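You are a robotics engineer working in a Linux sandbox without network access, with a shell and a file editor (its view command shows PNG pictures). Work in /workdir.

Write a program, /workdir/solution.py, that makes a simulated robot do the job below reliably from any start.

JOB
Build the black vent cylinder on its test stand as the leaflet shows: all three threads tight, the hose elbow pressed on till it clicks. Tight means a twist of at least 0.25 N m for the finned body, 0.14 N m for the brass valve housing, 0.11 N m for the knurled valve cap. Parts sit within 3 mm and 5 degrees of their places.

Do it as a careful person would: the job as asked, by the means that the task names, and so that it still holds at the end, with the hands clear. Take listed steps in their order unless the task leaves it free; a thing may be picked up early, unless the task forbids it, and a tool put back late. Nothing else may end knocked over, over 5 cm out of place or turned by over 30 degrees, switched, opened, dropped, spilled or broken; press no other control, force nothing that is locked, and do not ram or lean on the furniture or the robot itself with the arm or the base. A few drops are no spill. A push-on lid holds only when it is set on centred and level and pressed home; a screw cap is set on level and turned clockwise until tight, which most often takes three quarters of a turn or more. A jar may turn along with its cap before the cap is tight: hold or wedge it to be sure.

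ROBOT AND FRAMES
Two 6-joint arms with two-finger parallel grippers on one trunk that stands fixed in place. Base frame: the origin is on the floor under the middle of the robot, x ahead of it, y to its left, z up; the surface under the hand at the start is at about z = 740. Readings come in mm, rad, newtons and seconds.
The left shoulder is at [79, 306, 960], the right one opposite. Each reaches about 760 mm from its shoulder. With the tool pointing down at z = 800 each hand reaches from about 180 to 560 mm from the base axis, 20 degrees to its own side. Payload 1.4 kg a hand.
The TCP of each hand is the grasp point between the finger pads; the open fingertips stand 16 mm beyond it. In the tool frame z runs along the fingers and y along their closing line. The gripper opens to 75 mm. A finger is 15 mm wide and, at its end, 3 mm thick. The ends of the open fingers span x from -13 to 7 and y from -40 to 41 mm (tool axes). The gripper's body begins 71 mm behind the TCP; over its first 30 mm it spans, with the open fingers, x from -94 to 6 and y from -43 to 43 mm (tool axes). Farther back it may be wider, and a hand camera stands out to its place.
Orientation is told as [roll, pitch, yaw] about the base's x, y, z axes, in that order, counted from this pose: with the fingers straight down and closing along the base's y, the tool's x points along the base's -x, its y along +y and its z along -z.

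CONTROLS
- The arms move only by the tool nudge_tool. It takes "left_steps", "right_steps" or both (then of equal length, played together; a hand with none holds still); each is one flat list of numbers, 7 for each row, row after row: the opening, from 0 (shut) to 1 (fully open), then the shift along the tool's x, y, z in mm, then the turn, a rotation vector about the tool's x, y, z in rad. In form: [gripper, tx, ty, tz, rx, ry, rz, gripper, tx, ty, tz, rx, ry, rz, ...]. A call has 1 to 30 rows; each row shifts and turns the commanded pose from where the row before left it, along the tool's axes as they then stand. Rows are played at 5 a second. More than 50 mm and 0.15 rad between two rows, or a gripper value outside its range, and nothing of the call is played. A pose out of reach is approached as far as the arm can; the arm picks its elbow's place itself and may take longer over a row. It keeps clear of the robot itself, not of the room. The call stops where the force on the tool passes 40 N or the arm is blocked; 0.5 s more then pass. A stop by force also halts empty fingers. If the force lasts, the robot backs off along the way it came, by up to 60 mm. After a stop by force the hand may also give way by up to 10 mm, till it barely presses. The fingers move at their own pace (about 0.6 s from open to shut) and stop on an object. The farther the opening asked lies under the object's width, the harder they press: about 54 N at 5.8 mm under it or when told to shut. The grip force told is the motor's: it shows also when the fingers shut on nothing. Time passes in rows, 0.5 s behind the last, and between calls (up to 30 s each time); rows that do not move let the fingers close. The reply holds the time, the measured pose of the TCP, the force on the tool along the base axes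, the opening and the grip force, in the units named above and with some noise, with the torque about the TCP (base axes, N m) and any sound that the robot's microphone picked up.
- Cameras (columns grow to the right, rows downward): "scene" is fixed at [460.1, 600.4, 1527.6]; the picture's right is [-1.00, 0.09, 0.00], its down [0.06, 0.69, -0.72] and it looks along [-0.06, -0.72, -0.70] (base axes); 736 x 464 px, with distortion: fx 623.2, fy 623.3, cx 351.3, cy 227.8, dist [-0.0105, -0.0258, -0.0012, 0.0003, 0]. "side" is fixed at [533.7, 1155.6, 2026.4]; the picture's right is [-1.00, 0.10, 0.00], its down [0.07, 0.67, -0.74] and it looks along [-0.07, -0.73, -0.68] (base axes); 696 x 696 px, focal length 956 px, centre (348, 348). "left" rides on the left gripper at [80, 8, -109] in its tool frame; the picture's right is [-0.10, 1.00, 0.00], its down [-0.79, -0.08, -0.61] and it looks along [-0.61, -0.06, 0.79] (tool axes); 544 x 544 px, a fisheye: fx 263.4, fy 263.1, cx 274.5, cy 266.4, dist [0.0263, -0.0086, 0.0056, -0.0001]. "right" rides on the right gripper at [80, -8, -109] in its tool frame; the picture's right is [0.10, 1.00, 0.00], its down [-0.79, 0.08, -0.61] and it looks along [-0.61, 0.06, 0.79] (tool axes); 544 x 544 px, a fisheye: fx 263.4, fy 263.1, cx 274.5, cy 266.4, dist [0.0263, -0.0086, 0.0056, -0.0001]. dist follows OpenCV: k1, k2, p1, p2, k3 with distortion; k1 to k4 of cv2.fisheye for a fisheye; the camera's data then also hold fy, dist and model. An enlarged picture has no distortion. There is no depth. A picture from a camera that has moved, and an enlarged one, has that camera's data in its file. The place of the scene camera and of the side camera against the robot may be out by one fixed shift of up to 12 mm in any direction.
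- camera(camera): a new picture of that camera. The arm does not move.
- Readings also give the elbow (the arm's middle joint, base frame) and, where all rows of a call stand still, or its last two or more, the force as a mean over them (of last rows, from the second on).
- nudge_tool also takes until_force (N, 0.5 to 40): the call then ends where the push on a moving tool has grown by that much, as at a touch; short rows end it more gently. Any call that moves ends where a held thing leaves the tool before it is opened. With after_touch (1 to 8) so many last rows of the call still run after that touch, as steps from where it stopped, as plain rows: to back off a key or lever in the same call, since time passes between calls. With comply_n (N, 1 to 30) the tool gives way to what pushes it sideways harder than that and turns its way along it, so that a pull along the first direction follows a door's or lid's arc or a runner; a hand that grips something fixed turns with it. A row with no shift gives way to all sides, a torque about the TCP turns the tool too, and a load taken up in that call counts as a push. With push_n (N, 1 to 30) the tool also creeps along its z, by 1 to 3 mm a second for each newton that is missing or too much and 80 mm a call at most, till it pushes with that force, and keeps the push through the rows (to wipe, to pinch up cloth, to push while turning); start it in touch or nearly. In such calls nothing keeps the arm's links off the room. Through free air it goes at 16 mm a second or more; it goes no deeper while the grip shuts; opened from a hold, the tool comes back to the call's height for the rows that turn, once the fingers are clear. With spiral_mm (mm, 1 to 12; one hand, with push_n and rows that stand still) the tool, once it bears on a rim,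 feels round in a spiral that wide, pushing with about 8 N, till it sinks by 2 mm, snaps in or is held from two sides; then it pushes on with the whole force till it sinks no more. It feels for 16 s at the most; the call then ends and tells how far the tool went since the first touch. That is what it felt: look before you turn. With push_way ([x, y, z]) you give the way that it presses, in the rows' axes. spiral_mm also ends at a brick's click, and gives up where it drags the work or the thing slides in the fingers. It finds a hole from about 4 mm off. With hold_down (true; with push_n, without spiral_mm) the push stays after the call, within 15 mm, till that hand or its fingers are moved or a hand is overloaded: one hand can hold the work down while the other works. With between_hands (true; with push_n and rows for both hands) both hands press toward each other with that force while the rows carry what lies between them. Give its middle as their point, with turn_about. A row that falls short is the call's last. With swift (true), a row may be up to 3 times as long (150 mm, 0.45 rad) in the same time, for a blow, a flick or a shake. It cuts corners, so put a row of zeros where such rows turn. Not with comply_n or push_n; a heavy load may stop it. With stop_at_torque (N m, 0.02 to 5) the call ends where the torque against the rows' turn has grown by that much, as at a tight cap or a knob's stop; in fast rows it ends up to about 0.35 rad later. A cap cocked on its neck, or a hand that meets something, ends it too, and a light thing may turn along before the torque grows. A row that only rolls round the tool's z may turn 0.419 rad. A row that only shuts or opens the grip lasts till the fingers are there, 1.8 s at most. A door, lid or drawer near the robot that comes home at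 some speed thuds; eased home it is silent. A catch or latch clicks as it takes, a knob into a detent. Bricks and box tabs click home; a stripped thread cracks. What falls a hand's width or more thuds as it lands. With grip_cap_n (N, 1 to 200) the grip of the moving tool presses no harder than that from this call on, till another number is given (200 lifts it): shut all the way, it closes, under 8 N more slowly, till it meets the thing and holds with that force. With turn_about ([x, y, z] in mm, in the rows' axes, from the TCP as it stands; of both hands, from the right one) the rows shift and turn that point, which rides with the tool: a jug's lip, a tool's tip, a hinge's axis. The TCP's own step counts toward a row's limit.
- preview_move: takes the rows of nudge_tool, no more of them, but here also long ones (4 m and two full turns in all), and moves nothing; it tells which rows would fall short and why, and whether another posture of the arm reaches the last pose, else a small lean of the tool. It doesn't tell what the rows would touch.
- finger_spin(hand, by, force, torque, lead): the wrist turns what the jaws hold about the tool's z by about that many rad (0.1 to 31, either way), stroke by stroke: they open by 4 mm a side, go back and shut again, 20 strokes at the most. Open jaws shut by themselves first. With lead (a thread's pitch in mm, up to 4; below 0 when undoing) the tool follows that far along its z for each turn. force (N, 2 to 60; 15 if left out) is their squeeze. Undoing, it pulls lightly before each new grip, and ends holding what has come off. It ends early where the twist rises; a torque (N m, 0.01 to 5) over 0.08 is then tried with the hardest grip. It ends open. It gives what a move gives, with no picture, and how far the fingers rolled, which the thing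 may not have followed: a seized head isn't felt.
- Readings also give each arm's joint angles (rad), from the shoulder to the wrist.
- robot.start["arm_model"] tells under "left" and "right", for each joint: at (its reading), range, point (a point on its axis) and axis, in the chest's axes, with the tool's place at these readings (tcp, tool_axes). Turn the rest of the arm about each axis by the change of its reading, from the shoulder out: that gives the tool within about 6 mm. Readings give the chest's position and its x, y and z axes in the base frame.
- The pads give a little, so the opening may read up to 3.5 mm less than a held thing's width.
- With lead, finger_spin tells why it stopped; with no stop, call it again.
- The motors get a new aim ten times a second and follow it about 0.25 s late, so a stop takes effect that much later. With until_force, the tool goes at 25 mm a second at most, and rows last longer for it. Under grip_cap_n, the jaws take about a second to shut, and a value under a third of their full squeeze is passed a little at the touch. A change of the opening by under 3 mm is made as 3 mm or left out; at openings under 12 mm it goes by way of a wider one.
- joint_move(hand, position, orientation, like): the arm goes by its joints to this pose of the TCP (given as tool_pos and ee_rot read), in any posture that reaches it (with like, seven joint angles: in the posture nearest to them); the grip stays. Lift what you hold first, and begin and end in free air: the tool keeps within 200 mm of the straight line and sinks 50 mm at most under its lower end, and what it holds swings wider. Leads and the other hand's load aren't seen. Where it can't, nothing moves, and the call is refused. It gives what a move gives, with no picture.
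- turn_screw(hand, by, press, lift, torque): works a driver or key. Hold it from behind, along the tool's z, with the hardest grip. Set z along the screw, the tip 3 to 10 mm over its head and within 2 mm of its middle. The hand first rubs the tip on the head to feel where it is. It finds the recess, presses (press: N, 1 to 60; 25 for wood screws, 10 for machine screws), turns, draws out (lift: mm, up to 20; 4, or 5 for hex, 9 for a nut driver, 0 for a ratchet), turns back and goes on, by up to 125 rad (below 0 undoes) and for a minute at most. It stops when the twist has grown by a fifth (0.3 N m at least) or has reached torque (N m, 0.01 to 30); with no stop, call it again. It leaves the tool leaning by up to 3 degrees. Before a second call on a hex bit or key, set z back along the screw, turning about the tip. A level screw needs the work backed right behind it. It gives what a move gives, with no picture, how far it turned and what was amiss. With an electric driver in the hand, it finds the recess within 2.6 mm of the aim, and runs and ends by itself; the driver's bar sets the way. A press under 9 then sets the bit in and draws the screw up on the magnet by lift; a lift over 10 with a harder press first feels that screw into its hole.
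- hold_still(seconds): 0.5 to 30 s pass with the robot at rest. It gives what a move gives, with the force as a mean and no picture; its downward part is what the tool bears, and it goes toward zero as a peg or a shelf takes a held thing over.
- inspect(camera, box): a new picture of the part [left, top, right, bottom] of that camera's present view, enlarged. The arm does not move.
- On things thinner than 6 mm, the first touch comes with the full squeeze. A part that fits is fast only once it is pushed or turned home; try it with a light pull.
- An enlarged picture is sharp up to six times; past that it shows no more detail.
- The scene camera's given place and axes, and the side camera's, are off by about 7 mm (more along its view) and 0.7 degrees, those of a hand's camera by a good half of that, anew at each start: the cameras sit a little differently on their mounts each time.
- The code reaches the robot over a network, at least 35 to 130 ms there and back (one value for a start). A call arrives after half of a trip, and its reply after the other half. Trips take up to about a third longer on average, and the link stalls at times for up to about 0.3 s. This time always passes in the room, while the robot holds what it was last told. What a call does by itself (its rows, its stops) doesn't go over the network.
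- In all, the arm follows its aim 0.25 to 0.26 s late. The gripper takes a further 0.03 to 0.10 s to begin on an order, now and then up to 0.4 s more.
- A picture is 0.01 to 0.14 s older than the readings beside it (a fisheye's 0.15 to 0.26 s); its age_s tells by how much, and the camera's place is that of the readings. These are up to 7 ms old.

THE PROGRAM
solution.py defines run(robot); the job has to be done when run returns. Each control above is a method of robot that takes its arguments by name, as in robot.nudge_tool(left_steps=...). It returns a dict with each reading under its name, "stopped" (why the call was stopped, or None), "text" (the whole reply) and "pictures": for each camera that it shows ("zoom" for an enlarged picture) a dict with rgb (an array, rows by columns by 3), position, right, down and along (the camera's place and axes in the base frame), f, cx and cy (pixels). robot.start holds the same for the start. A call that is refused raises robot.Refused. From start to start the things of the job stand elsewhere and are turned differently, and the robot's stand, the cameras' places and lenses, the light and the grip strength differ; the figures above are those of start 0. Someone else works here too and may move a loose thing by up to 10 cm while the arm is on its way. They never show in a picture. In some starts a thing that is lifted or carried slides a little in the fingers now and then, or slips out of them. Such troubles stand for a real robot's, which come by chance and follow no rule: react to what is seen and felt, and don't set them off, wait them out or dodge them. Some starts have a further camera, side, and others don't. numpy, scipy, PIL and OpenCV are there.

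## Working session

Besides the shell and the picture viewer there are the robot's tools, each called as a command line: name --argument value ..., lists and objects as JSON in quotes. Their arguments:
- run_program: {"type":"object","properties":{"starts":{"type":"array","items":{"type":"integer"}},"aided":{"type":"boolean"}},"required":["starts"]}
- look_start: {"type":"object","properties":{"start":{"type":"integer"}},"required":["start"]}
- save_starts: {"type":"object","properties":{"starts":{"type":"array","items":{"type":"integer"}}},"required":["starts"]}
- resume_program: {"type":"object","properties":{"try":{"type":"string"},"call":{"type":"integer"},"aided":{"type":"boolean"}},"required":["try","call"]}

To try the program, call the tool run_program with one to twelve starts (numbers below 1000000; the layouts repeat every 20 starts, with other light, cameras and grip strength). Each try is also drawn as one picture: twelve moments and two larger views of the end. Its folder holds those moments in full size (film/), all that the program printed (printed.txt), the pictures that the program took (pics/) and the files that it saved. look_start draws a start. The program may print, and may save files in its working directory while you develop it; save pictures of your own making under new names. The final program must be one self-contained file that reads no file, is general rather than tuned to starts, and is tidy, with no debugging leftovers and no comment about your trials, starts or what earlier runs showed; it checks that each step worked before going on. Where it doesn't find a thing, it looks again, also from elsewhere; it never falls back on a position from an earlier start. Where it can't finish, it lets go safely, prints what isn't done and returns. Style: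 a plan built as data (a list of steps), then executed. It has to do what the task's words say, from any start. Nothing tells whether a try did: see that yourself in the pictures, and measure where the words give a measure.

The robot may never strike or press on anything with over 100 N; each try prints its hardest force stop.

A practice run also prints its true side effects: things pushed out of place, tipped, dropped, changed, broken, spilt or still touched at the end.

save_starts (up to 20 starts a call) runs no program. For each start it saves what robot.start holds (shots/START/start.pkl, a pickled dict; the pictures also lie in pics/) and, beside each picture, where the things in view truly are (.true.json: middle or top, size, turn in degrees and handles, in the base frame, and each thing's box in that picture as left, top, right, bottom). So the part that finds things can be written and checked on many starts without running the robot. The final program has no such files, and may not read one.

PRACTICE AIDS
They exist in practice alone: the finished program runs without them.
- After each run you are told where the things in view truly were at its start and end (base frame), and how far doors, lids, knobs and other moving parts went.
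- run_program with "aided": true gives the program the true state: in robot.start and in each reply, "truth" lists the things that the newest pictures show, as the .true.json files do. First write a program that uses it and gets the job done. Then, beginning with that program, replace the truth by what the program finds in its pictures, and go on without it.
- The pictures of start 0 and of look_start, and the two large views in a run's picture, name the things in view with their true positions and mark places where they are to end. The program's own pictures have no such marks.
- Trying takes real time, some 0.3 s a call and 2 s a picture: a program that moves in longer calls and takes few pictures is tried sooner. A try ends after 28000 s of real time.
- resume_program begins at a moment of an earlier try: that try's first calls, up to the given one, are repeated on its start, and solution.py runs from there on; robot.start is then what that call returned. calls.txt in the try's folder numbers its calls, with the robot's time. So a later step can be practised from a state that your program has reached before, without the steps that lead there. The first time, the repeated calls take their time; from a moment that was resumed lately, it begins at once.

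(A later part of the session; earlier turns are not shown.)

```bash
cd /workdir; cat src/p6_cell.py src/p7_skills.py
```

```text
# ---------------------------------------------------------------------------------------- looking at the work cell

LEEWAY = np.diag([1, 1, 1.5, .015, .015, .015]) ** 2
ON_TABLE = np.array([1, 1, 0, 0, 0, 0])
PATIENCE = 700    # calls to the robot that one attempt at a step may take
FARTHEST = 720    # no hand gets at a thing that lies farther than this from its shoulder
SPAN = 60
TILES = [np.array([x, y, TABLE]) for x in (290, 530, 770) for y in range(-600, 601, 4 * SPAN)]
CORNERS = np.array([(-1, -1, 0), (-1, 1, 0), (1, 1, 0), (1, -1, 0)])


class Cell:
    """The robot and all that it knows of the table."""

    def __init__(self, robot):
        self.robot, self.kalman = robot, Filter()
        self.arms = [Arm(self, "left"), Arm(self, "right")]
        self.cameras = [Camera(self.kalman, name, picture, None, np.eye(4), (9, 9, 9, .012, .012, .012))
                        for name, picture in robot.start["pictures"].items() if name in ("scene", "side")]
        self.cameras += [arm.camera for arm in self.arms]
        self.things = {name: Thing(self.kalman, name) for name in KINDS}
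        self.stand = self.things["stand"]
        self.stack, self.fixtures, self.bounds, self.label_hint = [self.stand], [], None, np.zeros(3)
        self.shots, self.resting, self.heard, self.patience = {}, True, "", PATIENCE

    @property
    def surveyed(self):
        return self.bounds is not None

    def call(self, control, **arguments):
        self.patience -= 1
        if self.patience < 0:
            raise Trouble("it makes no headway")
        try:
            reply = getattr(self.robot, control)(**arguments)
        except self.robot.Refused as refusal:
            raise Trouble(f"{control} was refused: {refusal}") from refusal
        if "left_tool_pos" in reply:
            self.shots, self.resting = {}, control == "hold_still"
            self.heard += "".join(line for line in reply["text"].splitlines() if line.startswith("heard"))
            for arm in self.arms:
                arm.read(reply)
        return reply

    def rest(self):
        if not self.resting:
            self.call("hold_still", seconds=.5)

    def others(self, *but):
        return [thing for thing in self.things.values() if thing.known and thing not in but]

    def loose(self):
        """The parts that still stand about."""
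        return [thing for thing in self.others(*self.stack) if thing.kind.hold and not thing.parent]

    def nearest_arm(self, thing):
        return min(self.arms, key=lambda arm: arm.reach(thing.place()))

    def stir(self):
        """Allows for the stand to have shifted, and for what it bears to have rocked and turned on the pipe."""
        self.stand.loosen((.4, .4, 0, 0, 0, .005))
        for thing in self.stack[1:2]:
            thing.loosen((.2, .2, 0, .006, .006, 0))
        for thing in self.stack[1:]:
            thing.unsettle(.3)

    def blocks(self, *but):
        return self.fixtures + [block for thing in self.others(*but) for block in thing.blocks()]

    def screens(self, camera, points, *but):
        """The hands and things that may hide some of the points (camera frame) from a camera."""
        near = [(hand_shape(arm.width + 3.5), arm.hand, 1.) for arm in self.arms]
        near += [(thing.kind.shape, thing, .5) for thing in self.others(*but)]
        near = [(shape, inv(frame.pose()) @ camera.pose(), grow) for shape, frame, grow in near]
        return [(shape, M, grow) for shape, M, grow in near if shape.hides(M[:3, 3], apply(M, points), 5).any()]

    def zoom(self, camera, pixels, margin):
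        box = np.clip([pixels.min(0) - margin, pixels.max(0) + margin], 0, camera.lens.size)
        return View(self.call("inspect", camera=camera.name, box=box.ravel().tolist())["pictures"]["zoom"], camera)

    def bearing_on(self, thing, camera):
        """The thing's pose in the camera's frame, and how that changes with the filter's states."""
        to_camera, place = inv(camera.pose()), thing.place()
        return to_camera @ thing.pose(), np.kron(np.eye(2), to_camera[:3, :3]) @ (thing.slopes(place)
                                                                                  - camera.slopes(place))

    def sight(self, thing, camera):
        """Fits a thing in an enlarged picture and learns from it.

        Tells how clearly it showed, about 1 for a good view; 0 if it did not, and None if it could not.
        """
        self.rest()
        kind, (M, H) = thing.kind, self.bearing_on(thing, camera)
        spread = H @ self.kalman.P @ H.T
        screens = self.screens(camera, apply(M, kind.shape.points), thing)
        points, pixels, _, share = camera.lens.trace(kind.shape, M, screens)
        if share < .25:
            return None
        shift = camera.lens.slopes(M[:3, 3])
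        view = self.zoom(camera, pixels, 3 * np.sqrt(np.diag(shift @ spread[:3, :3] @ shift.T)) + 12)
        view = view.suited(kind, points[:, 2].mean(), 4)
        axis = np.r_[0, 0, 0, M[:3, 2]]
        spins = kind.spins(2.5 * np.sqrt(axis @ spread @ axis))
        narrow = np.eye(6) - np.outer(axis, axis) * (1 - 1 / len(spins))
        seen = fit(view, kind, M, 3 * narrow @ spread @ narrow.T + LEEWAY, spins, screens)
        if seen.quality < .7 * kind.clear:
            return 0
        thing.T = spun(thing.T, seen.spin)
        thing.unsettle(abs(seen.spin))
        doubt = np.repeat([.0005 * M[2, 3] + .1 * kind.shape.step + .05 * np.linalg.norm(seen.twist[:3]),
                           .002 + .1 * np.linalg.norm(seen.twist[3:])], 3)
        damping = np.linalg.inv(np.eye(6) + seen.information * doubt ** 2)
        self.kalman.update(H, damping @ seen.information, damping @ seen.evidence)
        return seen.quality / kind.clear

    def look(self, thing, cameras=None):
        """Sights a thing with all cameras and tells the best result."""
        results = [self.sight(thing, camera) for camera in cameras or self.cameras]
        return max((result for result in results if result is not None), default=None)

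    def tile(self, camera, middle):
        """An enlarged picture of a square of the table, or None if the camera does not see it."""
        key = (camera.name, *middle)
        if key not in self.shots:
            steps = np.linspace(-2.3 * SPAN, 2.3 * SPAN, 7)
            points = apply(inv(camera.pose()), middle + list(itertools.product(steps, steps, (0, 40))))
            pixels = camera.lens.project(points)
            shown = camera.lens.inside(pixels)
            self.shots[key] = self.zoom(camera, pixels[shown], 10) if shown.sum() > 8 else None
        return self.shots[key]

    def picture(self, camera):
        if camera.name not in self.shots:
            self.shots[camera.name] = View(self.call("camera", camera=camera.name)["pictures"][camera.name], camera)
        return self.shots[camera.name]

    def candidates(self, thing, camera, tiles, postures):
        """The poses in which a camera suggests that a thing rests on the tiles, the likeliest first."""
        to_camera, found = inv(camera.pose()), []
        outlines = [apply(other.pose(), other.kind.shape.points) for other in self.others(thing)]
        for middle in tiles:
            taken = [apply(to_camera, points[points[:, 2] > middle[2] - 1]) for points in outlines
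                     if points[:, 2].max() > middle[2]]
            view = self.picture(camera) if thing.kind.extent > 25 else self.tile(camera, middle)
            for spot in middle + SPAN * CORNERS if view else ():
                if camera.lens.inside(camera.lens.project(apply(to_camera, spot)), -20):
                    found += scan(view, thing.kind, spot, postures, SPAN, taken)
            if view and thing.kind.extent <= 25:
                view.cache.clear()
        distinct = []
        for _, T in sorted(found, key=lambda entry: -entry[0]):
            twins = [other for other in distinct if np.linalg.norm((other - T)[:3, 3]) < thing.kind.height + 15]
            if len(distinct) < 5 and len(twins) < 3 and all(np.linalg.norm((other - T)[:3, :3]) > .9 or
                                                            other[:3, 2] @ T[:3, 2] < .85 for other in twins):
                distinct.append(T)
        return distinct

    def suppose(self, thing, T, camera):
        """Takes it that a thing is where one camera suggests. Tells how clearly the cameras then see it there."""
        step, spread = thing.kind.shape.step, 60 * ON_TABLE
        if self.surveyed:
            spread = spread + ((0, 0, 6, .02, .02, 0) if upright(T) else (0, 0, 6, .08, .08, .15))
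        thing.put(None, T, spread, spin=3 * step / thing.kind.extent)
        if self.surveyed and self.nearest_arm(thing).reach(apply(T, thing.kind.shape.points)).min() > FARTHEST:
            return 0
        M, H = self.bearing_on(thing, camera)
        ray = unit(M[:3, 3])
        self.kalman.update(H[:3], (np.eye(3) - np.outer(ray, ray)) / (2 * step) ** 2, np.zeros(3))
        results = [self.sight(thing, camera)]
        results += [self.sight(thing, other) for other in self.cameras if results[0] and other is not camera]
        results = [result for result in results if result is not None]
        middle = apply(thing.pose(), UP * thing.kind.height / 2)
        is_label = thing.kind.grain and self.stand.blocks()[0].distance(middle) < 1
        return np.mean(results) if np.count_nonzero(results) > 1 and not is_label else 0

    def suppose_seated(self, thing):
        """Takes it that a part has fallen into its seat. Tells how clearly the best two cameras see it there."""
        guide, height = thing.seat
        thing.put(guide.axis, pose(UP * height), (.7, .7, 3, .06, .06, 0), spin=TURN)
        clearness = np.mean(sorted(self.sight(thing, camera) or 0 for camera in self.cameras)[-2:])
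        thing.put(None, thing.pose(), (1, 1, 1, .02, .02, 0), spin=.2)
        return .85 * clearness

    def guesses(self, thing, tiles, postures):
        """Yields lists of suppositions: on the table and then, for a lost part, in its seat or on top of something."""
        def suggested(spots, ways):
            for camera in self.cameras:
                yield [partial(self.suppose, thing, T, camera) for T in self.candidates(thing, camera, spots, ways)]

        yield from suggested(tiles, postures)
        if thing.seat:
            yield [partial(self.suppose_seated, thing)]
        if self.surveyed and thing is not self.stand:
            yield from suggested([self.stand.place() + 19 * UP, self.things["board"].place() + 18 * UP,
                                  self.stack[-1].place() + (self.stack[-1].kind.height + 2) * UP],
                                 [raised(T, -6) for T in postures])

    def find(self, thing, tiles, postures, least=0.):
        """Keeps the clearest match that two cameras agree on, if it is clearer than least."""
        self.rest()
        thing.known = False
        before = self.kalman.save()
        clearest, after = least, before
        for guesses in self.guesses(thing, tiles, postures):
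            for guess in guesses:
                clearness, enough = guess(), .95 if upright(thing.pose()) else 1.1
                if clearness > clearest:
                    clearest, after = clearness, self.kalman.save()
                self.kalman.restore(before)
                if clearness > enough:
                    break
            if clearest > .8:
                break
        self.kalman.restore(after)


# ------------------------------------------------------------------------------------------------------- survey

LOOKOUTS = [(.1, 260, .55), (.7, 240, .5), (-.45, 280, .6), (.2, 400, .7), (.3, 240, .3)]
EXERCISES = [(330, 960, 0, .25), (340, 940, .9, .3), (380, 950, -.9, .4), (450, 950, 0, .9), (260, 930, .3, .1)]


def lookout(arm, outward, reach, lean, inward=0.):
    yaw = arm.side * outward
    return hand_pose(arm.base.place() + reach * heading(yaw) + 85 * UP, yaw - arm.side * inward, lean)


def park(cell, station=LOOKOUTS[0]):
    homes = {arm: lookout(arm, *station) for arm in cell.arms}
    for arm in sorted(cell.arms, key=lambda arm: not arm.route(arm.solve(homes[arm]), 22)):
        if np.linalg.norm(homes[arm] - arm.goal) > 15:
            arm.travel(homes[arm])


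def locate(cell, *names):
    """Finds the things that are not known, from one pair of lookouts after another."""
    for station, least in zip(LOOKOUTS + LOOKOUTS[:1], (.72, .68, .64, .58, .52, 0)):
        missing = [cell.things[name] for name in names if not cell.things[name].known]
        if not missing:
            return
        park(cell, station)
        for thing in missing:
            fallen = cell.surveyed or station != LOOKOUTS[0]
            cell.find(thing, TILES, thing.kind.postures(fallen), least)
    for name in names:
        if not cell.things[name].known:
            raise Trouble(f"the {name} is nowhere to be seen")


def exercise(arm):
    """Looks at the nearest things in several postures. Tells whether they showed where they were expected."""
    cell, home, results = arm.cell, arm.goal, []
    marks = sorted(cell.others(cell.things["leaflet"]), key=lambda thing: arm.reach(thing.place()))[:4]
    facing = np.clip(arm.side * np.mean([arm.facing(thing.place()) for thing in marks]), -.7, .5) * arm.side
    for reach, height, turn, lean in EXERCISES:
        place = arm.base.place() * FLAT + reach * heading(facing - .2 * turn) + UP * height
        arm.travel(hand_pose(place, facing + turn, lean))
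        results += [cell.sight(thing, arm.camera) for thing in marks]
    arm.travel(home)
    return sum(map(bool, results)) > 4 + 4 * results.count(0)


def calibrate(cell):
    """Learns where the hands and the cameras truly are."""
    for _ in range(3):
        for frame in cell.kalman.frames:
            frame.loosen(frame.spread / 3)
        for thing in cell.others():
            thing.loosen(4 * ON_TABLE)
            thing.unsettle(.03)
            cell.look(thing)
        if all([exercise(arm) for arm in cell.arms]):
            return


def barb_way(cell):
    """The way in which the leaflet has the barb point: to the right of one who faces the stand's label."""
    stand, evidence = cell.stand, 0
    for side, camera in itertools.product((-1, 1), cell.cameras):
        face = np.array([[(x, 49.7 * side, z) for x in np.linspace(-28, 28, 80)] for z in (8, 9, 10, 11)])
        squareness = side * unit(apply(inv(stand.pose()), camera.place()) - face[0, 40])[1]
        points = apply(inv(camera.pose()) @ stand.pose(), face)
        pixels = camera.lens.project(points[0])
        if squareness > .2 and camera.lens.inside(pixels).all() and not cell.screens(camera, points[0], stand):
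            cell.rest()
            view = cell.zoom(camera, pixels, 15)
            grey = view.sample(view.project(points), .7).mean(2)
            print_contrast = np.median(np.abs(grey[:, 2:] - grey[:, :-2])) / grey.mean()
            evidence += side * squareness * np.clip(print_contrast / .03 - 1, -1, 1)
    cell.label_hint = cell.label_hint / 2 - evidence * stand.pose()[:3, 0]
    return stand.pose()[:3, 0] * (1 if stand.pose()[:3, 0] @ cell.label_hint > 0 else -1)


def survey(cell):
    locate(cell, "washer", "board", "stand", "body", "sleeve")
    leaflet = cell.things["leaflet"]
    cell.find(leaflet, [tile for tile in TILES if tile[0] > 700],
              [spun(pose(), spin - TURN / 4) for spin in leaflet.kind.spins(1.1)])
    calibrate(cell)
    locate(cell, "cap", "housing", "elbow", "poppet", "spring")
    barb_way(cell)
    cell.fixtures.append(Block(cell.things["washer"].pose(), 26, 28, at=-UP * KINDS["washer"].lift))
    outlines = np.vstack([apply(thing.pose(), thing.kind.shape.points) for thing in cell.others()])
    cell.bounds = ConvexHull(outlines[:, :2]).equations


def take_stock(cell):
    """Makes sure of where the stand and the loose parts are, since someone may have moved one."""
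    park(cell)
    for thing in [cell.stand, *cell.loose()]:
        thing.loosen(ON_TABLE)
        results = []
        for camera in sorted(cell.cameras, key=lambda camera: np.linalg.norm(camera.place() - thing.place())):
            if not any(results):
                results.append(cell.sight(thing, camera))
        thing.known = any(results) or 0 not in results
    locate(cell, *(name for name, kind in KINDS.items() if kind.hold))
```

```bash
cd /workdir; cat src/p8_handling.py
```

```text
# -------------------------------------------------------------------------------------- taking and setting down

HOVER = 25.


@dataclass
class Grasp:
    arm: Arm
    hold: Hold
    T: np.ndarray    # the hand's pose in the thing's frame


def grasps(kind, T):
    """Yields (effort, hold, hand poses in the thing's frame) for each lean at which a thing at T may be taken."""
    holds = [hold for hold in (kind.hold, kind.across) if hold]
    if upright(T) or kind.height < kind.radius:
        for hold, lean in itertools.product(holds, np.r_[.1:.6:.1, .6:1.02:.05]):
            low = max(hold.low, TABLE - 1 - T[2, 3])
            yield (abs(lean - .3) + lean * (low - hold.low) + .4 * (hold is kind.across), hold,
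                   [grasp_pose(hold.centre * FLAT + UP * low, yaw, lean) for yaw in hold.yaws])
        return
    pinch, floor = apply(T, holds[-1].centre), max(apply(T, kind.shape.points)[:, 2].min(), TABLE) - .5
    for lean, skew, end in itertools.product(np.r_[-.6:.6:.2, .6:1.02:.1], (-.3, -.15, 0, .15, .3), (0, TURN / 2)):
        G = grasp_pose(pinch * FLAT + UP * floor, bearing(T[:3, 2]) + end + skew, lean)
        yield abs(lean + .2) + 6 * abs(skew), holds[-1], [inv(T) @ raised(G, max((pinch - apply(G, PINCH))[2], 0))]


def snatches(kind, T):
    """Like grasps, for a fallen thing that lies too far or too awkwardly for any of those."""
    points = apply(T, kind.shape.points)
    for yaw, (depth, under) in itertools.product(ALL_ROUND, ((2, 2), (8, 2), (2, 10), (8, 10), (kind.height / 2, 10))):
        ahead, aside, height = (points @ rot(UP * yaw)).T
        near = aside[ahead < ahead.min() + depth + 10]
        if np.ptp(near) < WIDEST - 8 and depth < .6 * np.ptp(ahead):
            low = rot(UP * yaw) @ (ahead.min() + depth, near.min() + np.ptp(near) / 2,
                                   max(height.mean() - under, height.min(), TABLE))
            yield (10 / depth + 5 / under, Snatch(kind.hold.low, np.ptp(near), kind.hold.squeeze / 3),
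                   [inv(T) @ grasp_pose(low, yaw, lean) for lean in (.2, .5, .7, .85, .92, .96, 1.)])


def best_spin(arm, thing, grasp, places, spins):
    """(effort, spin) for the turn about its axis in which a thing is best brought to places in that grasp."""
    cell = arm.cell
    stack = [block for part in cell.stack for block in part.kind.blocks(raised(part.pose(), -22))]
    gap = arm.clearance(cell.blocks(thing, *cell.stack) + stack, thing.hold.opening, dip=15)
    return min((arm.effort(gap, *(spun(T, spin) @ grasp for T in places)), spin) for spin in spins)


def best_grasp(arms, thing, T, places=(), spins=(0,), shifts=(), ways=grasps):
    """The grasp that best suits a thing at T, at places and at shifts; None if there is none."""
    options = []
    shifts = [shift + UP * rise for shift in (0, *shifts) for rise in (0, thing.kind.headroom + HOVER)]
    blocks = [block for block in arms[0].cell.blocks(thing) if block.distance(T[:3, 3]) > 2]
    for arm, (toll, hold, choices) in itertools.product(arms, ways(thing.kind, T)):
        gap = arm.clearance(blocks, hold.opening, dip=15)
        efforts = np.array([toll + 6 * abs((T @ G)[2, 1]) + arm.effort(gap, *(pose(at) @ T @ G for at in shifts))
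                            for G in choices])
        for k in np.argsort(efforts)[:1 if len(spins) > 1 else None]:
            if np.isfinite(efforts[k]):
                options.append((efforts[k] + best_spin(arm, thing, choices[k], places, spins)[0],
                                Grasp(arm, hold, choices[k])))
    effort, grasp = min(options, key=lambda option: option[0], default=(np.inf, None))
    return grasp if np.isfinite(effort) else None


def close_on(thing, grasp):
    """Comes down round a thing and shuts the fingers on it."""
    arm, hold, cell = grasp.arm, grasp.hold, grasp.arm.cell
    arm.grip(hold.opening)
    arm.travel(raised(thing.pose() @ grasp.T, thing.kind.headroom + HOVER))
    arm.retreat = arm.goal
    for height, tolerance in ((thing.kind.headroom + 8, 2.5), (4, 2.), (0, 1.)):
        thing.loosen(.5 * ON_TABLE)
        if not cell.sight(thing, arm.camera) and cell.look(thing) == 0:
            thing.known = False
            raise Trouble(f"the {thing.name} is no longer where it was")
        arm.settle(raised(thing.pose() @ grasp.T, height), tolerance)
    arm.grip(0, hold.squeeze)
    if not hold.fits(arm.width):
        thing.known = False
        raise Trouble(f"the fingers missed the {thing.name}")


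def follow_load(arm):
    """Looks how the held thing sits in the fingers by now. Tells whether it showed."""
    thing = arm.held
    if not thing.hold.fits(arm.width):
        raise Trouble(f"the {thing.name} has left the fingers")
    for slide in (1, 4, 10):
        saved = arm.cell.kalman.save()
        pivot = np.r_[np.cross((0, 1, 0), thing.T[:3, 3] - PINCH), 0, 1, 0]
        thing.loosen(slide * np.array([.3, .03, .4, .002, 0, .002]), slide * .008 * pivot)
        thing.unsettle(.02 * slide)
        seen = arm.cell.look(thing)
        if seen != 0:
            return seen
        arm.cell.kalman.restore(saved)
    return 0


def pick(thing, grasp):
    close_on(thing, grasp)
    arm, thing.hold, thing.taken_from = grasp.arm, grasp.hold, thing.pose()
    doubt, T = 1 if upright(thing.pose()) else 3, inv(arm.hand.pose()) @ thing.pose()
    thing.put(arm.hand, thing.hold.settled(T), doubt * np.array([1, .25, 1, .006, .015, .006]), spin=.12)
    arm.held = thing
    arm.glide(raised(arm.goal, 45))
    arm.retreat = None
    follow_load(arm)


def let_go(arm, parent, T, spread):
    """Leaves the held thing at T in a parent frame and lifts the hand off it."""
    thing = arm.held
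    arm.follow([arm.solve(arm.goal)], force=-UP * thing.kind.weight)
    arm.held = None
    arm.grip(thing.hold.opening)
    thing.put(parent, T, spread, spin=.1)
    arm.glide(raised(arm.goal, thing.kind.headroom + HOVER))
    arm.retreat = None


def tip_lift(thing):
    """How far the fingertips reach below the foot of a held thing."""
    return max(0, -apply(inv(thing.T), FINGERTIP)[:, 2].min())


def set_down(arm, T, spins):
    cell, thing = arm.cell, arm.held
    lift = tip_lift(thing)
    T = spun(T, best_spin(arm, thing, inv(thing.T), [raised(T, lift), raised(T, 45)], spins)[1])
    arm.travel(raised(T, 45) @ inv(thing.T))
    arm.retreat = arm.goal
    for height in (20, 5):
        follow_load(arm)
        arm.settle(raised(T, lift + height) @ inv(thing.T), 1.5)
    arm.glide(raised(T, lift - 3) @ inv(thing.T), pace=3)
    let_go(arm, None, T, (3, 3, 0, 0, 0, 0 if upright(T) else .2))
    cell.look(thing)


def on_table(cell, points, margin):
    """Which points lie among the things as they were found, where the table is sure to be."""
    return (points[:, :2] @ cell.bounds[:, :2].T + cell.bounds[:, 2]).max(1) < margin


def free_places(cell, thing, T, avoid, arms):
    """Poses like T for a thing on the table, the best first: away from other things and from the points to avoid."""
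    kind = thing.kind
    spots = np.array([(x, y, TABLE) for x in range(220, 660, 20) for y in range(-560, 561, 20)])
    spots = spots[on_table(cell, spots, 20)]
    room = np.min([block.distance(spots + 10 * UP) for block in cell.blocks(thing)]
                  + [cdist(spots, avoid).min(1) - 85 - .3 * kind.height], 0)
    room -= kind.extent if upright(T) else np.hypot(kind.extent, kind.height / 2)
    stretch = np.max([np.abs(arm.reach(spots) - 380) for arm in arms], 0)
    chosen = []
    for k in np.argsort(np.maximum(stretch, 70) - 3 * np.minimum(room, 50) - .3 * np.minimum(room, 120)):
        if room[k] > 12 and len(chosen) < 6 and all(np.linalg.norm(spots[k] - spot) > 60 for spot in chosen):
            chosen.append(spots[k])
    foot = apply(T, UP * kind.height / 2) * FLAT + UP * apply(T, kind.shape.points)[:, 2].min()
    return [pose(spot - foot) @ T for spot in chosen]


def put_back(arm):
    """Sets the held thing on a free place of the table: upright if the grasp allows, or else as it was taken."""
    cell, thing = arm.cell, arm.held
    ways = [(np.eye(4), ALL_ROUND), *((swung(thing.taken_from, np.zeros(3), turn), [0]) for turn in ALL_ROUND[::3])]
    for posture, spins in ways:
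        for T in free_places(cell, thing, posture, [cell.stand.place()], [arm]):
            if np.isfinite(best_spin(arm, thing, inv(thing.T), [raised(T, tip_lift(thing)), raised(T, 45)], spins)[0]):
                return set_down(arm, T, spins)
    raise Trouble(f"there is no place for the {thing.name}")


def set_aside(cell, thing, avoid, arms, suits=None):
    """Puts a thing on a free place of the table; suits, if given, tells which of its poses there would do."""
    turns, spins = (ALL_ROUND[::4], [0]) if suits or not upright(thing.pose()) else ([0], ALL_ROUND)
    ways = grasps if upright(thing.pose()) or best_grasp(cell.arms, thing, thing.pose()) else snatches
    for place, turn in itertools.product(free_places(cell, thing, thing.pose(), avoid, arms), turns):
        T = swung(place, apply(place, UP * thing.kind.height / 2), turn)
        if not suits or suits(T):
            places = [raised(T, thing.kind.lift / 3), raised(T, 45)]
            grasp = best_grasp(cell.arms, thing, thing.pose(), places, spins, ways=ways)
            if grasp:
                pick(thing, grasp)
                set_down(grasp.arm, T, spins)
                return take_stock(cell)
    raise Trouble(f"no hand can move the {thing.name}")


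def fetch(cell, thing, places, spins):
    """Picks a thing up so that it can be brought to the places, with a new grip on the way if need be."""
    def suits(T):
        return best_grasp(cell.arms, thing, T, places, spins)

    if not suits(thing.pose()):
        for other in sorted(cell.loose(), key=lambda other: np.linalg.norm(other.place() - thing.place()))[1:3]:
            if np.linalg.norm(other.place() - thing.place()) < 140 and not best_grasp(cell.arms, thing, thing.pose()):
                set_aside(cell, other, [cell.stand.place(), thing.place()], [cell.nearest_arm(other)])
    if not suits(thing.pose()):
        set_aside(cell, thing, [cell.stand.place()], cell.arms, suits)
    grasp = suits(thing.pose())
    if not grasp:
        raise Trouble(f"no hand can bring the {thing.name} to the stand")
    pick(thing, grasp)
    return grasp.arm


# ---------------------------------------------------------------------------------------------- siting the stand

def site_costs(cell, points):
    """How badly each point would serve as the place of the stand, for one hand that turns and one that holds."""
    fixed = cell.blocks(cell.stand, *(thing for thing in cell.loose() if not thing.kind.lift))
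    costs = []
    for turner in cell.arms:
        near, far = turner.reach(points), turner.other.reach(points)
        back = unit((turner.other.base.place() - points) * FLAT)
        room = np.max([np.min([block.distance(points + 155 * back @ rot(UP * turn) + 22 * UP) for block in fixed], 0)
                       for turn in (-.4, 0, .4)], 0)
        excess = [1.5 * (near - 420), 9 * (near - 500), 2 * (330 - near), far - 560, 9 * (far - 650), 2 * (460 - far),
                  8 * (45 - room)]
        costs.append(np.maximum(excess, 0).sum(0))
    return np.min(costs, 0)


def way_to_site(cell):
    """The way along which to slide the stand to a good place, and the parts that stand in that way."""
    start = cell.stand.place()
    shifts = np.array([(x, y, 0) for x in range(-400, 201, 10) for y in range(-400, 401, 10)])
    shifts = shifts[on_table(cell, start + shifts, 5)]
    origin = np.abs(shifts).sum(1).argmin()
    pairs = KDTree(shifts).query_pairs(15, output_type="ndarray")
    a, b = np.vstack([pairs, pairs[:, ::-1]]).T
    weights = .4 * np.linalg.norm(shifts[a] - shifts[b], axis=1) + 50 * (a == origin)
    footprint, zones = Block(raised(cell.stand.pose(), -200), 700, 0, (60, 50)), {}
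    for thing in cell.others(cell.stand):
        points = apply(thing.pose(), thing.kind.shape.points[::len(thing.kind.shape.points) // 70])
        gaps = footprint.distance(points - shifts[:, None]).min(1)
        margin = 13 + .3 * min(thing.kind.height, 130)
        zone = zones[thing] = gaps < min(margin, gaps[origin] - 1)
        movable = thing in cell.loose() and not thing.kind.lift
        weights += (110 if movable else 1e5) * (zone[b] & ~zone[a]) + np.clip(margin + 10 - gaps[b], 0, 10) / 10
    lengths, before = dijkstra(csr_matrix((weights, (a, b)), 2 * [len(shifts)]), indices=origin,
                               return_predecessors=True)
    way = [np.argmin(lengths + site_costs(cell, start + shifts))]
    while way[0] != origin:
        way.insert(0, before[way[0]])
    return start + shifts[way], [thing for thing, zone in zones.items() if zone[way].any()]


def slide_stand(cell, way):
    """Draws the stand along by its pipe, bearing part of its weight."""
    stand = cell.stand
    grasp = best_grasp(cell.arms, stand, stand.pose(), shifts=way[::-4] - way[0])
    if not grasp and len(way) > 4:
        return slide_stand(cell, way[:len(way) * 2 // 3])
    if not grasp:
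        raise Trouble("no hand can take hold of the stand")
    arm = grasp.arm
    close_on(stand, grasp)
    grip, anchor, pull = arm.goal, apply(arm.hand.pose(), PINCH), 3.
    for lift in (1.5, 3, 4.5, 6, 7, 8):
        arm.glide(grip, force=lift * UP)
    for point in way[::-2][::-1]:
        for _ in range(12):
            direction = unit((point - stand.place()) * FLAT + 1e-9)
            arm.glide(pose(point - way[0]) @ grip, pace=7, force=8 * UP + pull * direction)
            shift = (apply(arm.hand.pose(), PINCH) - anchor) * FLAT
            stand.T, anchor = pose(shift) @ stand.T, anchor + shift
            stand.loosen((2, 2, 0, 0, 0, .02))
            lag = (point - stand.place()) @ direction
            pull = np.clip(pull + .12 * lag, 0, 16)
            arm.retreat = raised(arm.hand.pose(), stand.kind.headroom + HOVER)
            if lag < 8:
                break
        else:
            raise Trouble("the stand does not slide")
    arm.withdraw()


def site_stand(cell):
    for _ in range(10):
        take_stock(cell)
        way, blockers = way_to_site(cell)
        if len(way) < 3:
            return
        for thing in sorted(blockers, key=lambda thing: -thing.kind.height):
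            set_aside(cell, thing, way, [cell.nearest_arm(thing)])
        if not blockers:
            slide_stand(cell, way)
    raise Trouble("the stand does not come to a good place")
```

```bash
cd /workdir; cat src/p9_build.py; cat dev/stub.py; cat dev/build.sh dev/lg.sh
```

```text
# ----------------------------------------------------------------------------------------------------- building

def take_watch(arm, point):
    """Brings the idle hand's camera near a point."""
    gap, yaw = arm.clearance(arm.cell.blocks(), WIDEST), arm.facing(point)
    for back, up, aside in itertools.product((130, 170, 220), (50, 100, 150), (0, .35)):
        T = hand_pose(point - back * heading(yaw - arm.side * aside) + up * UP, yaw, .75)
        if gap(arm.solve(T)) > 30 and arm.route(arm.solve(T), 22):
            arm.grip(WIDEST)
            return arm.travel(T)


def check_stack(cell, part):
    """Looks at a part of the stack or, if that does not show, at the others."""
    if not cell.look(part) and not any(cell.look(thing) for thing in cell.stack[::-1]):
        raise Trouble("the stand is no longer where it was")


class Mating:
    """A held part on its way down the axis of the part that guides it."""

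    def __init__(self, arm, guide, spin):
        self.arm, self.part, self.guide, self.spin = arm, arm.held, guide, spin

    def aim(self, height):
        return spun(self.guide.axis.pose(), self.spin) @ pose(UP * height) @ inv(self.part.T)

    def offset(self):
        return apply(inv(self.guide.pose()), self.part.place())

    def watch(self):
        check_stack(self.arm.cell, self.guide)
        follow_load(self.arm)

    def line_up(self, height):
        for _ in range(4):
            self.arm.settle(self.aim(height), .8)
            self.watch()
            if np.linalg.norm(twist_to(self.arm.goal, self.aim(height)) * (1, 1, .5, 30, 30, 0)) < .7:
                return

    def press(self, depth, force):
        """Goes down by depth from where the part is, keeping it on the axis."""
        height = self.offset()[2]
        self.arm.trim(self.aim(height), .5)
        self.arm.glide(self.aim(height - depth), pace=3, force=-UP * force)
        return height - self.offset()[2]

    def wiggle(self, force):
        T = self.arm.goal
        path = [pose(2.5 * np.sin(a / 4) * heading(a)) @ T for a in np.linspace(0, 2 * TURN, 16)]
        self.arm.go([self.arm.solve(T) for T in path], -UP * force)

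    def sink(self, entry, release, firmest):
        """Lets the part down, feeling its way. Tells whether it got as deep as release."""
        force, wiggles = 0., 0
        while self.offset()[2] > release:
            height = self.offset()[2]
            if self.press(np.clip(min(entry - height, height - release), 2.5, 8), force) > .8:
                force = max(force - 1, 0)
            elif force < firmest:
                force += firmest / 3
            elif wiggles == 2:
                return False
            else:
                self.wiggle(force)
                self.watch()
                wiggles += 1
            if self.offset()[2] <= release:
                self.arm.cell.stir()
                self.watch()
        return True

    def turn(self, angle):
        spins, height, path = self.spin - np.linspace(0, angle, 10), self.offset()[2], []
        for self.spin in spins:
            path.append(self.arm.solve(self.aim(height)))
        self.arm.follow(path, -UP * (3 + self.part.kind.weight), stop_at_torque=.3)


def seated(cell, part, lowest, highest):
    """Looks whether a part sits on the axis of its guide, between two heights."""
    cell.stir()
    cell.look(part.parent.thing)
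    for doubt in (1, 5):
        part.loosen(doubt * np.array([.2, .2, 1.2, .01, .01, 0]))
        seen = cell.look(part)
        if seen != 0:
            x, y, z = part.T[:3, 3]
            return np.hypot(x, y) < 2.5 and lowest < z < highest and part.T[2, 2] > np.cos(.08)
    part.known = False
    return False


def in_place(cell, part, guide, rest):
    """Whether a part sits on its guide already, because it fell there or was left there."""
    T = inv(guide.axis.pose()) @ part.pose()
    if np.linalg.norm(T[:3, 3] - UP * rest) > 9 or not upright(T):
        return False
    part.put(guide.axis, T, (.5, .5, 1, .02, .02, 0), spin=.2)
    return seated(cell, part, rest - 8, rest + 2)


def mount(cell, part, guide, stops, release, rest, firmest=3., turn=0.):
    """Lets a part down the axis of a guide. Heights are those of its foot over the guide's foot.

    It is lined up over each of the stops and let go at release, from where it comes to rest.
    """
    part, guide = cell.things[part], cell.things[guide]
    if part in cell.stack:
        cell.stack.remove(part)
    take_stock(cell)
    if in_place(cell, part, guide, rest):
        return cell.stack.append(part)
    locate(cell, part.name)
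    top, spins = stops[0] + HOVER, [bearing(barb_way(cell))] if part.kind.period == TURN else ALL_ROUND
    places = [guide.axis.pose() @ spun(pose(UP * z), -a) for z, a in ((top, 0), (release, 0), (release, turn))]
    arm = fetch(cell, part, places, spins)
    mating, part.seat = Mating(arm, guide, best_spin(arm, part, inv(part.T), places, spins)[1]), (guide, rest)
    arm.travel(mating.aim(top))
    arm.retreat, cell.heard = arm.goal, ""
    take_watch(arm.other, apply(guide.pose(), UP * stops[0]))
    mating.watch()
    for _ in range(3):
        for height in (stops[0] + 7, *stops):
            mating.line_up(height + 3)
        if mating.sink(stops[-1], release, firmest):
            break
    else:
        raise Trouble(f"the {part.name} does not go onto the {guide.name}")
    if turn:
        mating.turn(turn)
    let_go(arm, guide.axis, spun(pose(UP * rest), mating.spin), (.3, .3, 1, .01, .01, 0))
    if not seated(cell, part, rest - 8, rest + 2):
        raise Trouble(f"the {part.name} does not sit in its place")
    cell.stack.append(part)


def press_home(cell, part):
    """Trues up the barb and presses harder and harder till the click. The nearer arm is the stiffer for that."""
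    part = cell.things[part]
    park(cell)
    way = bearing(barb_way(cell))
    trued = spun(part.axis.pose(), way)
    for places, arms in itertools.product(([trued], []), ([cell.nearest_arm(part)], cell.arms)):
        grasp = best_grasp(arms, part, part.pose(), places)
        if grasp:
            break
    else:
        raise Trouble(f"no hand can get at the {part.name}")
    close_on(part, grasp)
    arm, turn = grasp.arm, wrap(way - bearing(part.pose()[:3, 0])) * len(places)
    grip, part.T = swung(arm.goal, part.place(), turn), spun(part.T, turn)
    arm.glide(grip)
    for force in (5, 10, 14, 17, 20, 22, 24, 26, 28, 31, 34):
        if "snap" in cell.heard or arm.follow([arm.solve(grip)], -UP * force):
            break
    arm.follow(3 * [arm.solve(grip)])
    arm.withdraw()
    if "snap" not in cell.heard:
        raise Trouble(f"the {part.name} did not click")


BRACE_HEIGHTS = {"sleeve": 39, "body": 24}


def brace_pose(part, yaw, back=0.):
    """The hand lying nearly level round a part of the stack, or drawn back from there."""
    middle = apply(part.pose(), UP * BRACE_HEIGHTS[part.name])
    return hand_pose(middle - (2 + back) * heading(yaw) + .8 * back * UP, yaw, 1.21)


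def stroke_pose(part, hold, yaw, lean):
    return grasp_pose(apply(part.pose(), UP * hold.low), yaw, lean)


def plan_strokes(cell, part, hold, braced):
    """The arm that turns, its lean, the yaws between which it can swing, and the yaw of the hand that holds."""
    options, blocks = [], cell.blocks(*cell.stack)
    for turner in cell.arms:
        holder = turner.other
        gap = holder.clearance(blocks, WIDEST, dip=15)
        effort, yaw = min((holder.effort(gap, *(brace_pose(braced, yaw, back) for back in (0, 30, 60))), yaw)
                          for yaw in holder.facing(part.place()) + np.linspace(-.9, .9, 13))
        if np.isinf(effort):
            continue
        gap = turner.clearance(blocks, hold.opening, beside=holder.solve(brace_pose(braced, yaw)))
        yaws = turner.facing(part.place()) + np.linspace(-1.6, 1.6, 17)
        for lean in np.arange(.1, .75, .07):
            poses = [stroke_pose(part, hold, a, lean) for a in yaws]
            free = [turner.effort(gap, raised(T, -4), raised(T, 3)) < 3 for T in poses]
            for is_free, run in itertools.groupby(zip(free, yaws), key=lambda entry: entry[0]):
                span = [a for _, a in run]
                middle = raised(stroke_pose(part, hold, np.mean(span), lean), 45)
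                if is_free and len(span) > 3 and turner.effort(gap, middle) < 3:
                    options.append((effort + 2 * abs(lean - .2) - np.ptp(span), turner, lean, span[0], span[-1], yaw))
    if not options:
        raise Trouble(f"the two hands cannot get at the {part.name}")
    return min(options, key=lambda option: option[0])[1:]


class Wrench:
    """A hand that turns a part of the stack stroke by stroke and feels the twist."""

    def __init__(self, arm, part, hold, lean, last, first):
        self.arm, self.part, self.hold, self.lean, self.last, self.first = arm, part, hold, lean, last, first
        self.yaw, self.twists = (first + last) / 2, [.06]

    def aim(self, yaw, height=0.):
        return raised(stroke_pose(self.part, self.hold, yaw, self.lean), height)

    def twist(self):
        """The twist last felt, beyond that of the free run."""
        return self.twists[-1] - np.percentile(self.twists, 40)

    def arrive(self):
        arm = self.arm
        arm.grip(self.hold.opening)
        arm.travel(self.aim(self.yaw, 45))
        arm.retreat = arm.goal
        arm.cell.stir()
        check_stack(arm.cell, self.part)
        arm.settle(self.aim(self.yaw, 30), 2.5)
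        arm.glide(self.aim(self.yaw, 1))

    def swing(self, yaw, pace, height=0., force=0., **options):
        yaws = np.linspace(self.yaw, yaw, int(abs(yaw - self.yaw) / pace) + 2)[1:]
        self.arm.follow([self.arm.solve(self.aim(a, height)) for a in yaws], -UP * force, **options)
        self.yaw = yaw + wrap(bearing(self.arm.goal[:3, 1]) - TURN / 4 - yaw)
        if self.arm.fell_short:
            self.shorten()

    def shorten(self):
        """Gives up the end of the stroke at which the arm has fallen short."""
        self.arm.grip(self.hold.opening)
        if self.first - self.yaw < self.yaw - self.last:
            self.first = min(self.first, self.yaw) - .2
        else:
            self.last = max(self.last, self.yaw) + .2
        if self.first - self.last < .5:
            raise Trouble("the hand has no room to swing")

    def regrip(self):
        arm, hold = self.arm, self.hold
        arm.grip(hold.opening)
        while True:
            leads = (self.first + .15 - hold.yaws - bearing(self.part.pose()[:3, 0])) % TURN - .15
            self.swing(max(self.first - leads.min().clip(0), self.last + .2), .14, 1)
            if not arm.fell_short:
                break
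        arm.cell.stir()
        self.part.unsettle(.2)
        arm.cell.look(self.part, [arm.camera])
        arm.settle(self.aim(self.yaw), 1.5)
        arm.grip(0)

    def turn(self, angle, pitch):
        """Turns the part clockwise by up to that angle, with a new grip if need be. Tells how far it went."""
        if self.arm.opening or self.yaw < self.last + .05:
            self.regrip()
            angle = min(angle, .2)
        if not self.hold.fits(self.arm.width):
            raise Trouble(f"the fingers have no hold on the {self.part.name}")
        start = self.yaw
        self.swing(max(start - angle, self.last), .12, force=2., stop_at_torque=.6)
        self.part.T = raised(spun(self.part.T, self.yaw - start), pitch * (self.yaw - start) / TURN)
        self.twists.append(self.arm.moment[2])
        return start - self.yaw

    def leave(self):
        self.swing(self.yaw + self.twist() / 10, .1)
        self.arm.grip(self.hold.opening)
        self.swing((self.first + self.last) / 2, .14, 2)
        self.arm.withdraw()


def brace(arm, part, yaw):
    arm.grip(WIDEST)
    arm.travel(brace_pose(part, yaw, 60))
    arm.retreat = arm.goal
    check_stack(arm.cell, part)
    for back in (45, 10, 0):
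        arm.settle(brace_pose(part, yaw, back), 1.5)
    arm.grip(0)
    if not part.kind.hold.fits(arm.width):
        raise Trouble(f"the fingers missed the {part.name}")


def screw(cell, part, hold, braced, pitch, home, torque):
    """One hand holds the braced part while the other turns a part down to home, till it meets the torque."""
    part, braced = cell.things[part], cell.things[braced]
    take_stock(cell)
    turner, lean, last, first, side = plan_strokes(cell, part, hold, braced)
    brace(turner.other, braced, side)
    wrench = Wrench(turner, part, hold, lean, last, first)
    wrench.arrive()
    to_go, strained = (part.T[2, 3] - home) / pitch * TURN, 0
    while wrench.twist() < torque and strained < .9:
        if to_go < -2.5 * TURN:
            raise Trouble(f"the {part.name} does not come tight")
        snug = wrench.twist() > .35 * torque
        turned = wrench.turn(.07 if snug else max(to_go - .7 * TURN, .3), pitch * (to_go > 0))
        to_go, strained = to_go - turned, (strained + turned) * snug
    wrench.leave()
    turner.other.withdraw()
    if not seated(cell, part, home - 1.5, home + 1.2):
        raise Trouble(f"the {part.name} is not screwed home")


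# --------------------------------------------------------------------------------------------------------- plan

RETRIES = 5
BOSS = Hold(111.5, 34, FULL)
HEXAGON = Hold(13, 25.7, FULL, ALL_ROUND[::4])
KNURL = Hold(9, 26, FULL)

PLAN = [
    ("find the parts", [(survey, {})]),
    ("bring the stand within reach of both hands", [(site_stand, {})]),
    ("slide the sleeve over the pipe", [
        (mount, dict(part="sleeve", guide="stand", stops=[60], release=22.5, rest=20, firmest=4.5))]),
    ("lay the washer over the stud", [
        (mount, dict(part="washer", guide="sleeve", stops=[72], release=69, rest=58))]),
    ("screw on the finned body", [
        (mount, dict(part="body", guide="sleeve", stops=[72], release=69, rest=68, firmest=6., turn=1.)),
        (screw, dict(part="body", hold=BOSS, braced="sleeve", pitch=2, home=62.3, torque=.5))]),
    ("screw in the brass housing", [
        (mount, dict(part="housing", guide="body", stops=[123], release=118, rest=117, turn=1.)),
        (screw, dict(part="housing", hold=HEXAGON, braced="body", pitch=1.25, home=113.5, torque=.35))]),
    ("drop in the poppet, head down", [
        (mount, dict(part="poppet", guide="housing", stops=[38], release=30, rest=24, firmest=1.5))]),
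    ("set the spring over the poppet", [
        (mount, dict(part="spring", guide="poppet", stops=[26], release=12, rest=5, firmest=1.5))]),
    ("screw on the knurled cap", [
        (mount, dict(part="cap", guide="housing", stops=[52, 38], release=36.4, rest=35.5, turn=1.)),
        (screw, dict(part="cap", hold=KNURL, braced="body", pitch=1.25, home=32, torque=.28))]),
    ("press on the hose elbow till it clicks", [
        (mount, dict(part="elbow", guide="cap", stops=[34], release=28.5, rest=27.5)),
        (press_home, dict(part="elbow"))]),
    ("clear the hands", [(park, {})]),
]


def recover(cell):
    """Frees both hands after a step has gone wrong."""
    cell.call("hold_still", seconds=1.5)
    for arm in sorted(cell.arms, key=lambda arm: -arm.goal[2, 3]):
        if arm.held and not arm.held.hold.fits(arm.width):
            arm.held.known, arm.held = False, None
        arm.withdraw()
    park(cell)
    for arm in cell.arms:
        if arm.held:
            put_back(arm)


def attempt(cell, title, moves):
    """Tells whether the moves went through."""
    cell.patience = PATIENCE
    try:
        for skill, arguments in moves:
            skill(cell, **arguments)
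        return True
    except (Trouble, np.linalg.LinAlgError) as trouble:
        print(f"{title}: {trouble}")
        return False


def run(robot):
    cv2.setNumThreads(1)
    cell, recovery = Cell(robot), [(recover, {})]
    for number, (title, moves) in enumerate(PLAN):
        if not any(attempt(cell, title, lead + moves) for lead in [[], *RETRIES * [recovery]]):
            attempt(cell, "let go", recovery)
            print("Not done: " + "; ".join(title for title, _ in PLAN[number:]))
            return
    print("The vent cylinder is built.")
import sys;sys.path.insert(0,'/workdir/dev')
from debug import *
N=['sleeve','washer','body','housing','poppet','spring','cap','elbow']
def run(robot):
    s=int(os.getcwd().split('start')[-1]);S['cap']=2200
    play(robot)
cd /workdir; cat src/p*.py > dev/main.py
# usage: lg.sh run from to [exclude-regex]
awk -v a=$2 -v b=$3 '$1>=a && $1<=b' /workdir/runs/$1/log.txt | grep -vE "${4:- see .* ok |settle|grip |OFF}" | sed -E 's/ +/ /g; s/np.float64//g; s/\[ /[/g; s/; the commanded.*//; s/([0-9]\.[0-9]{2})[0-9]+/\1/g' | cut -c1-170
```

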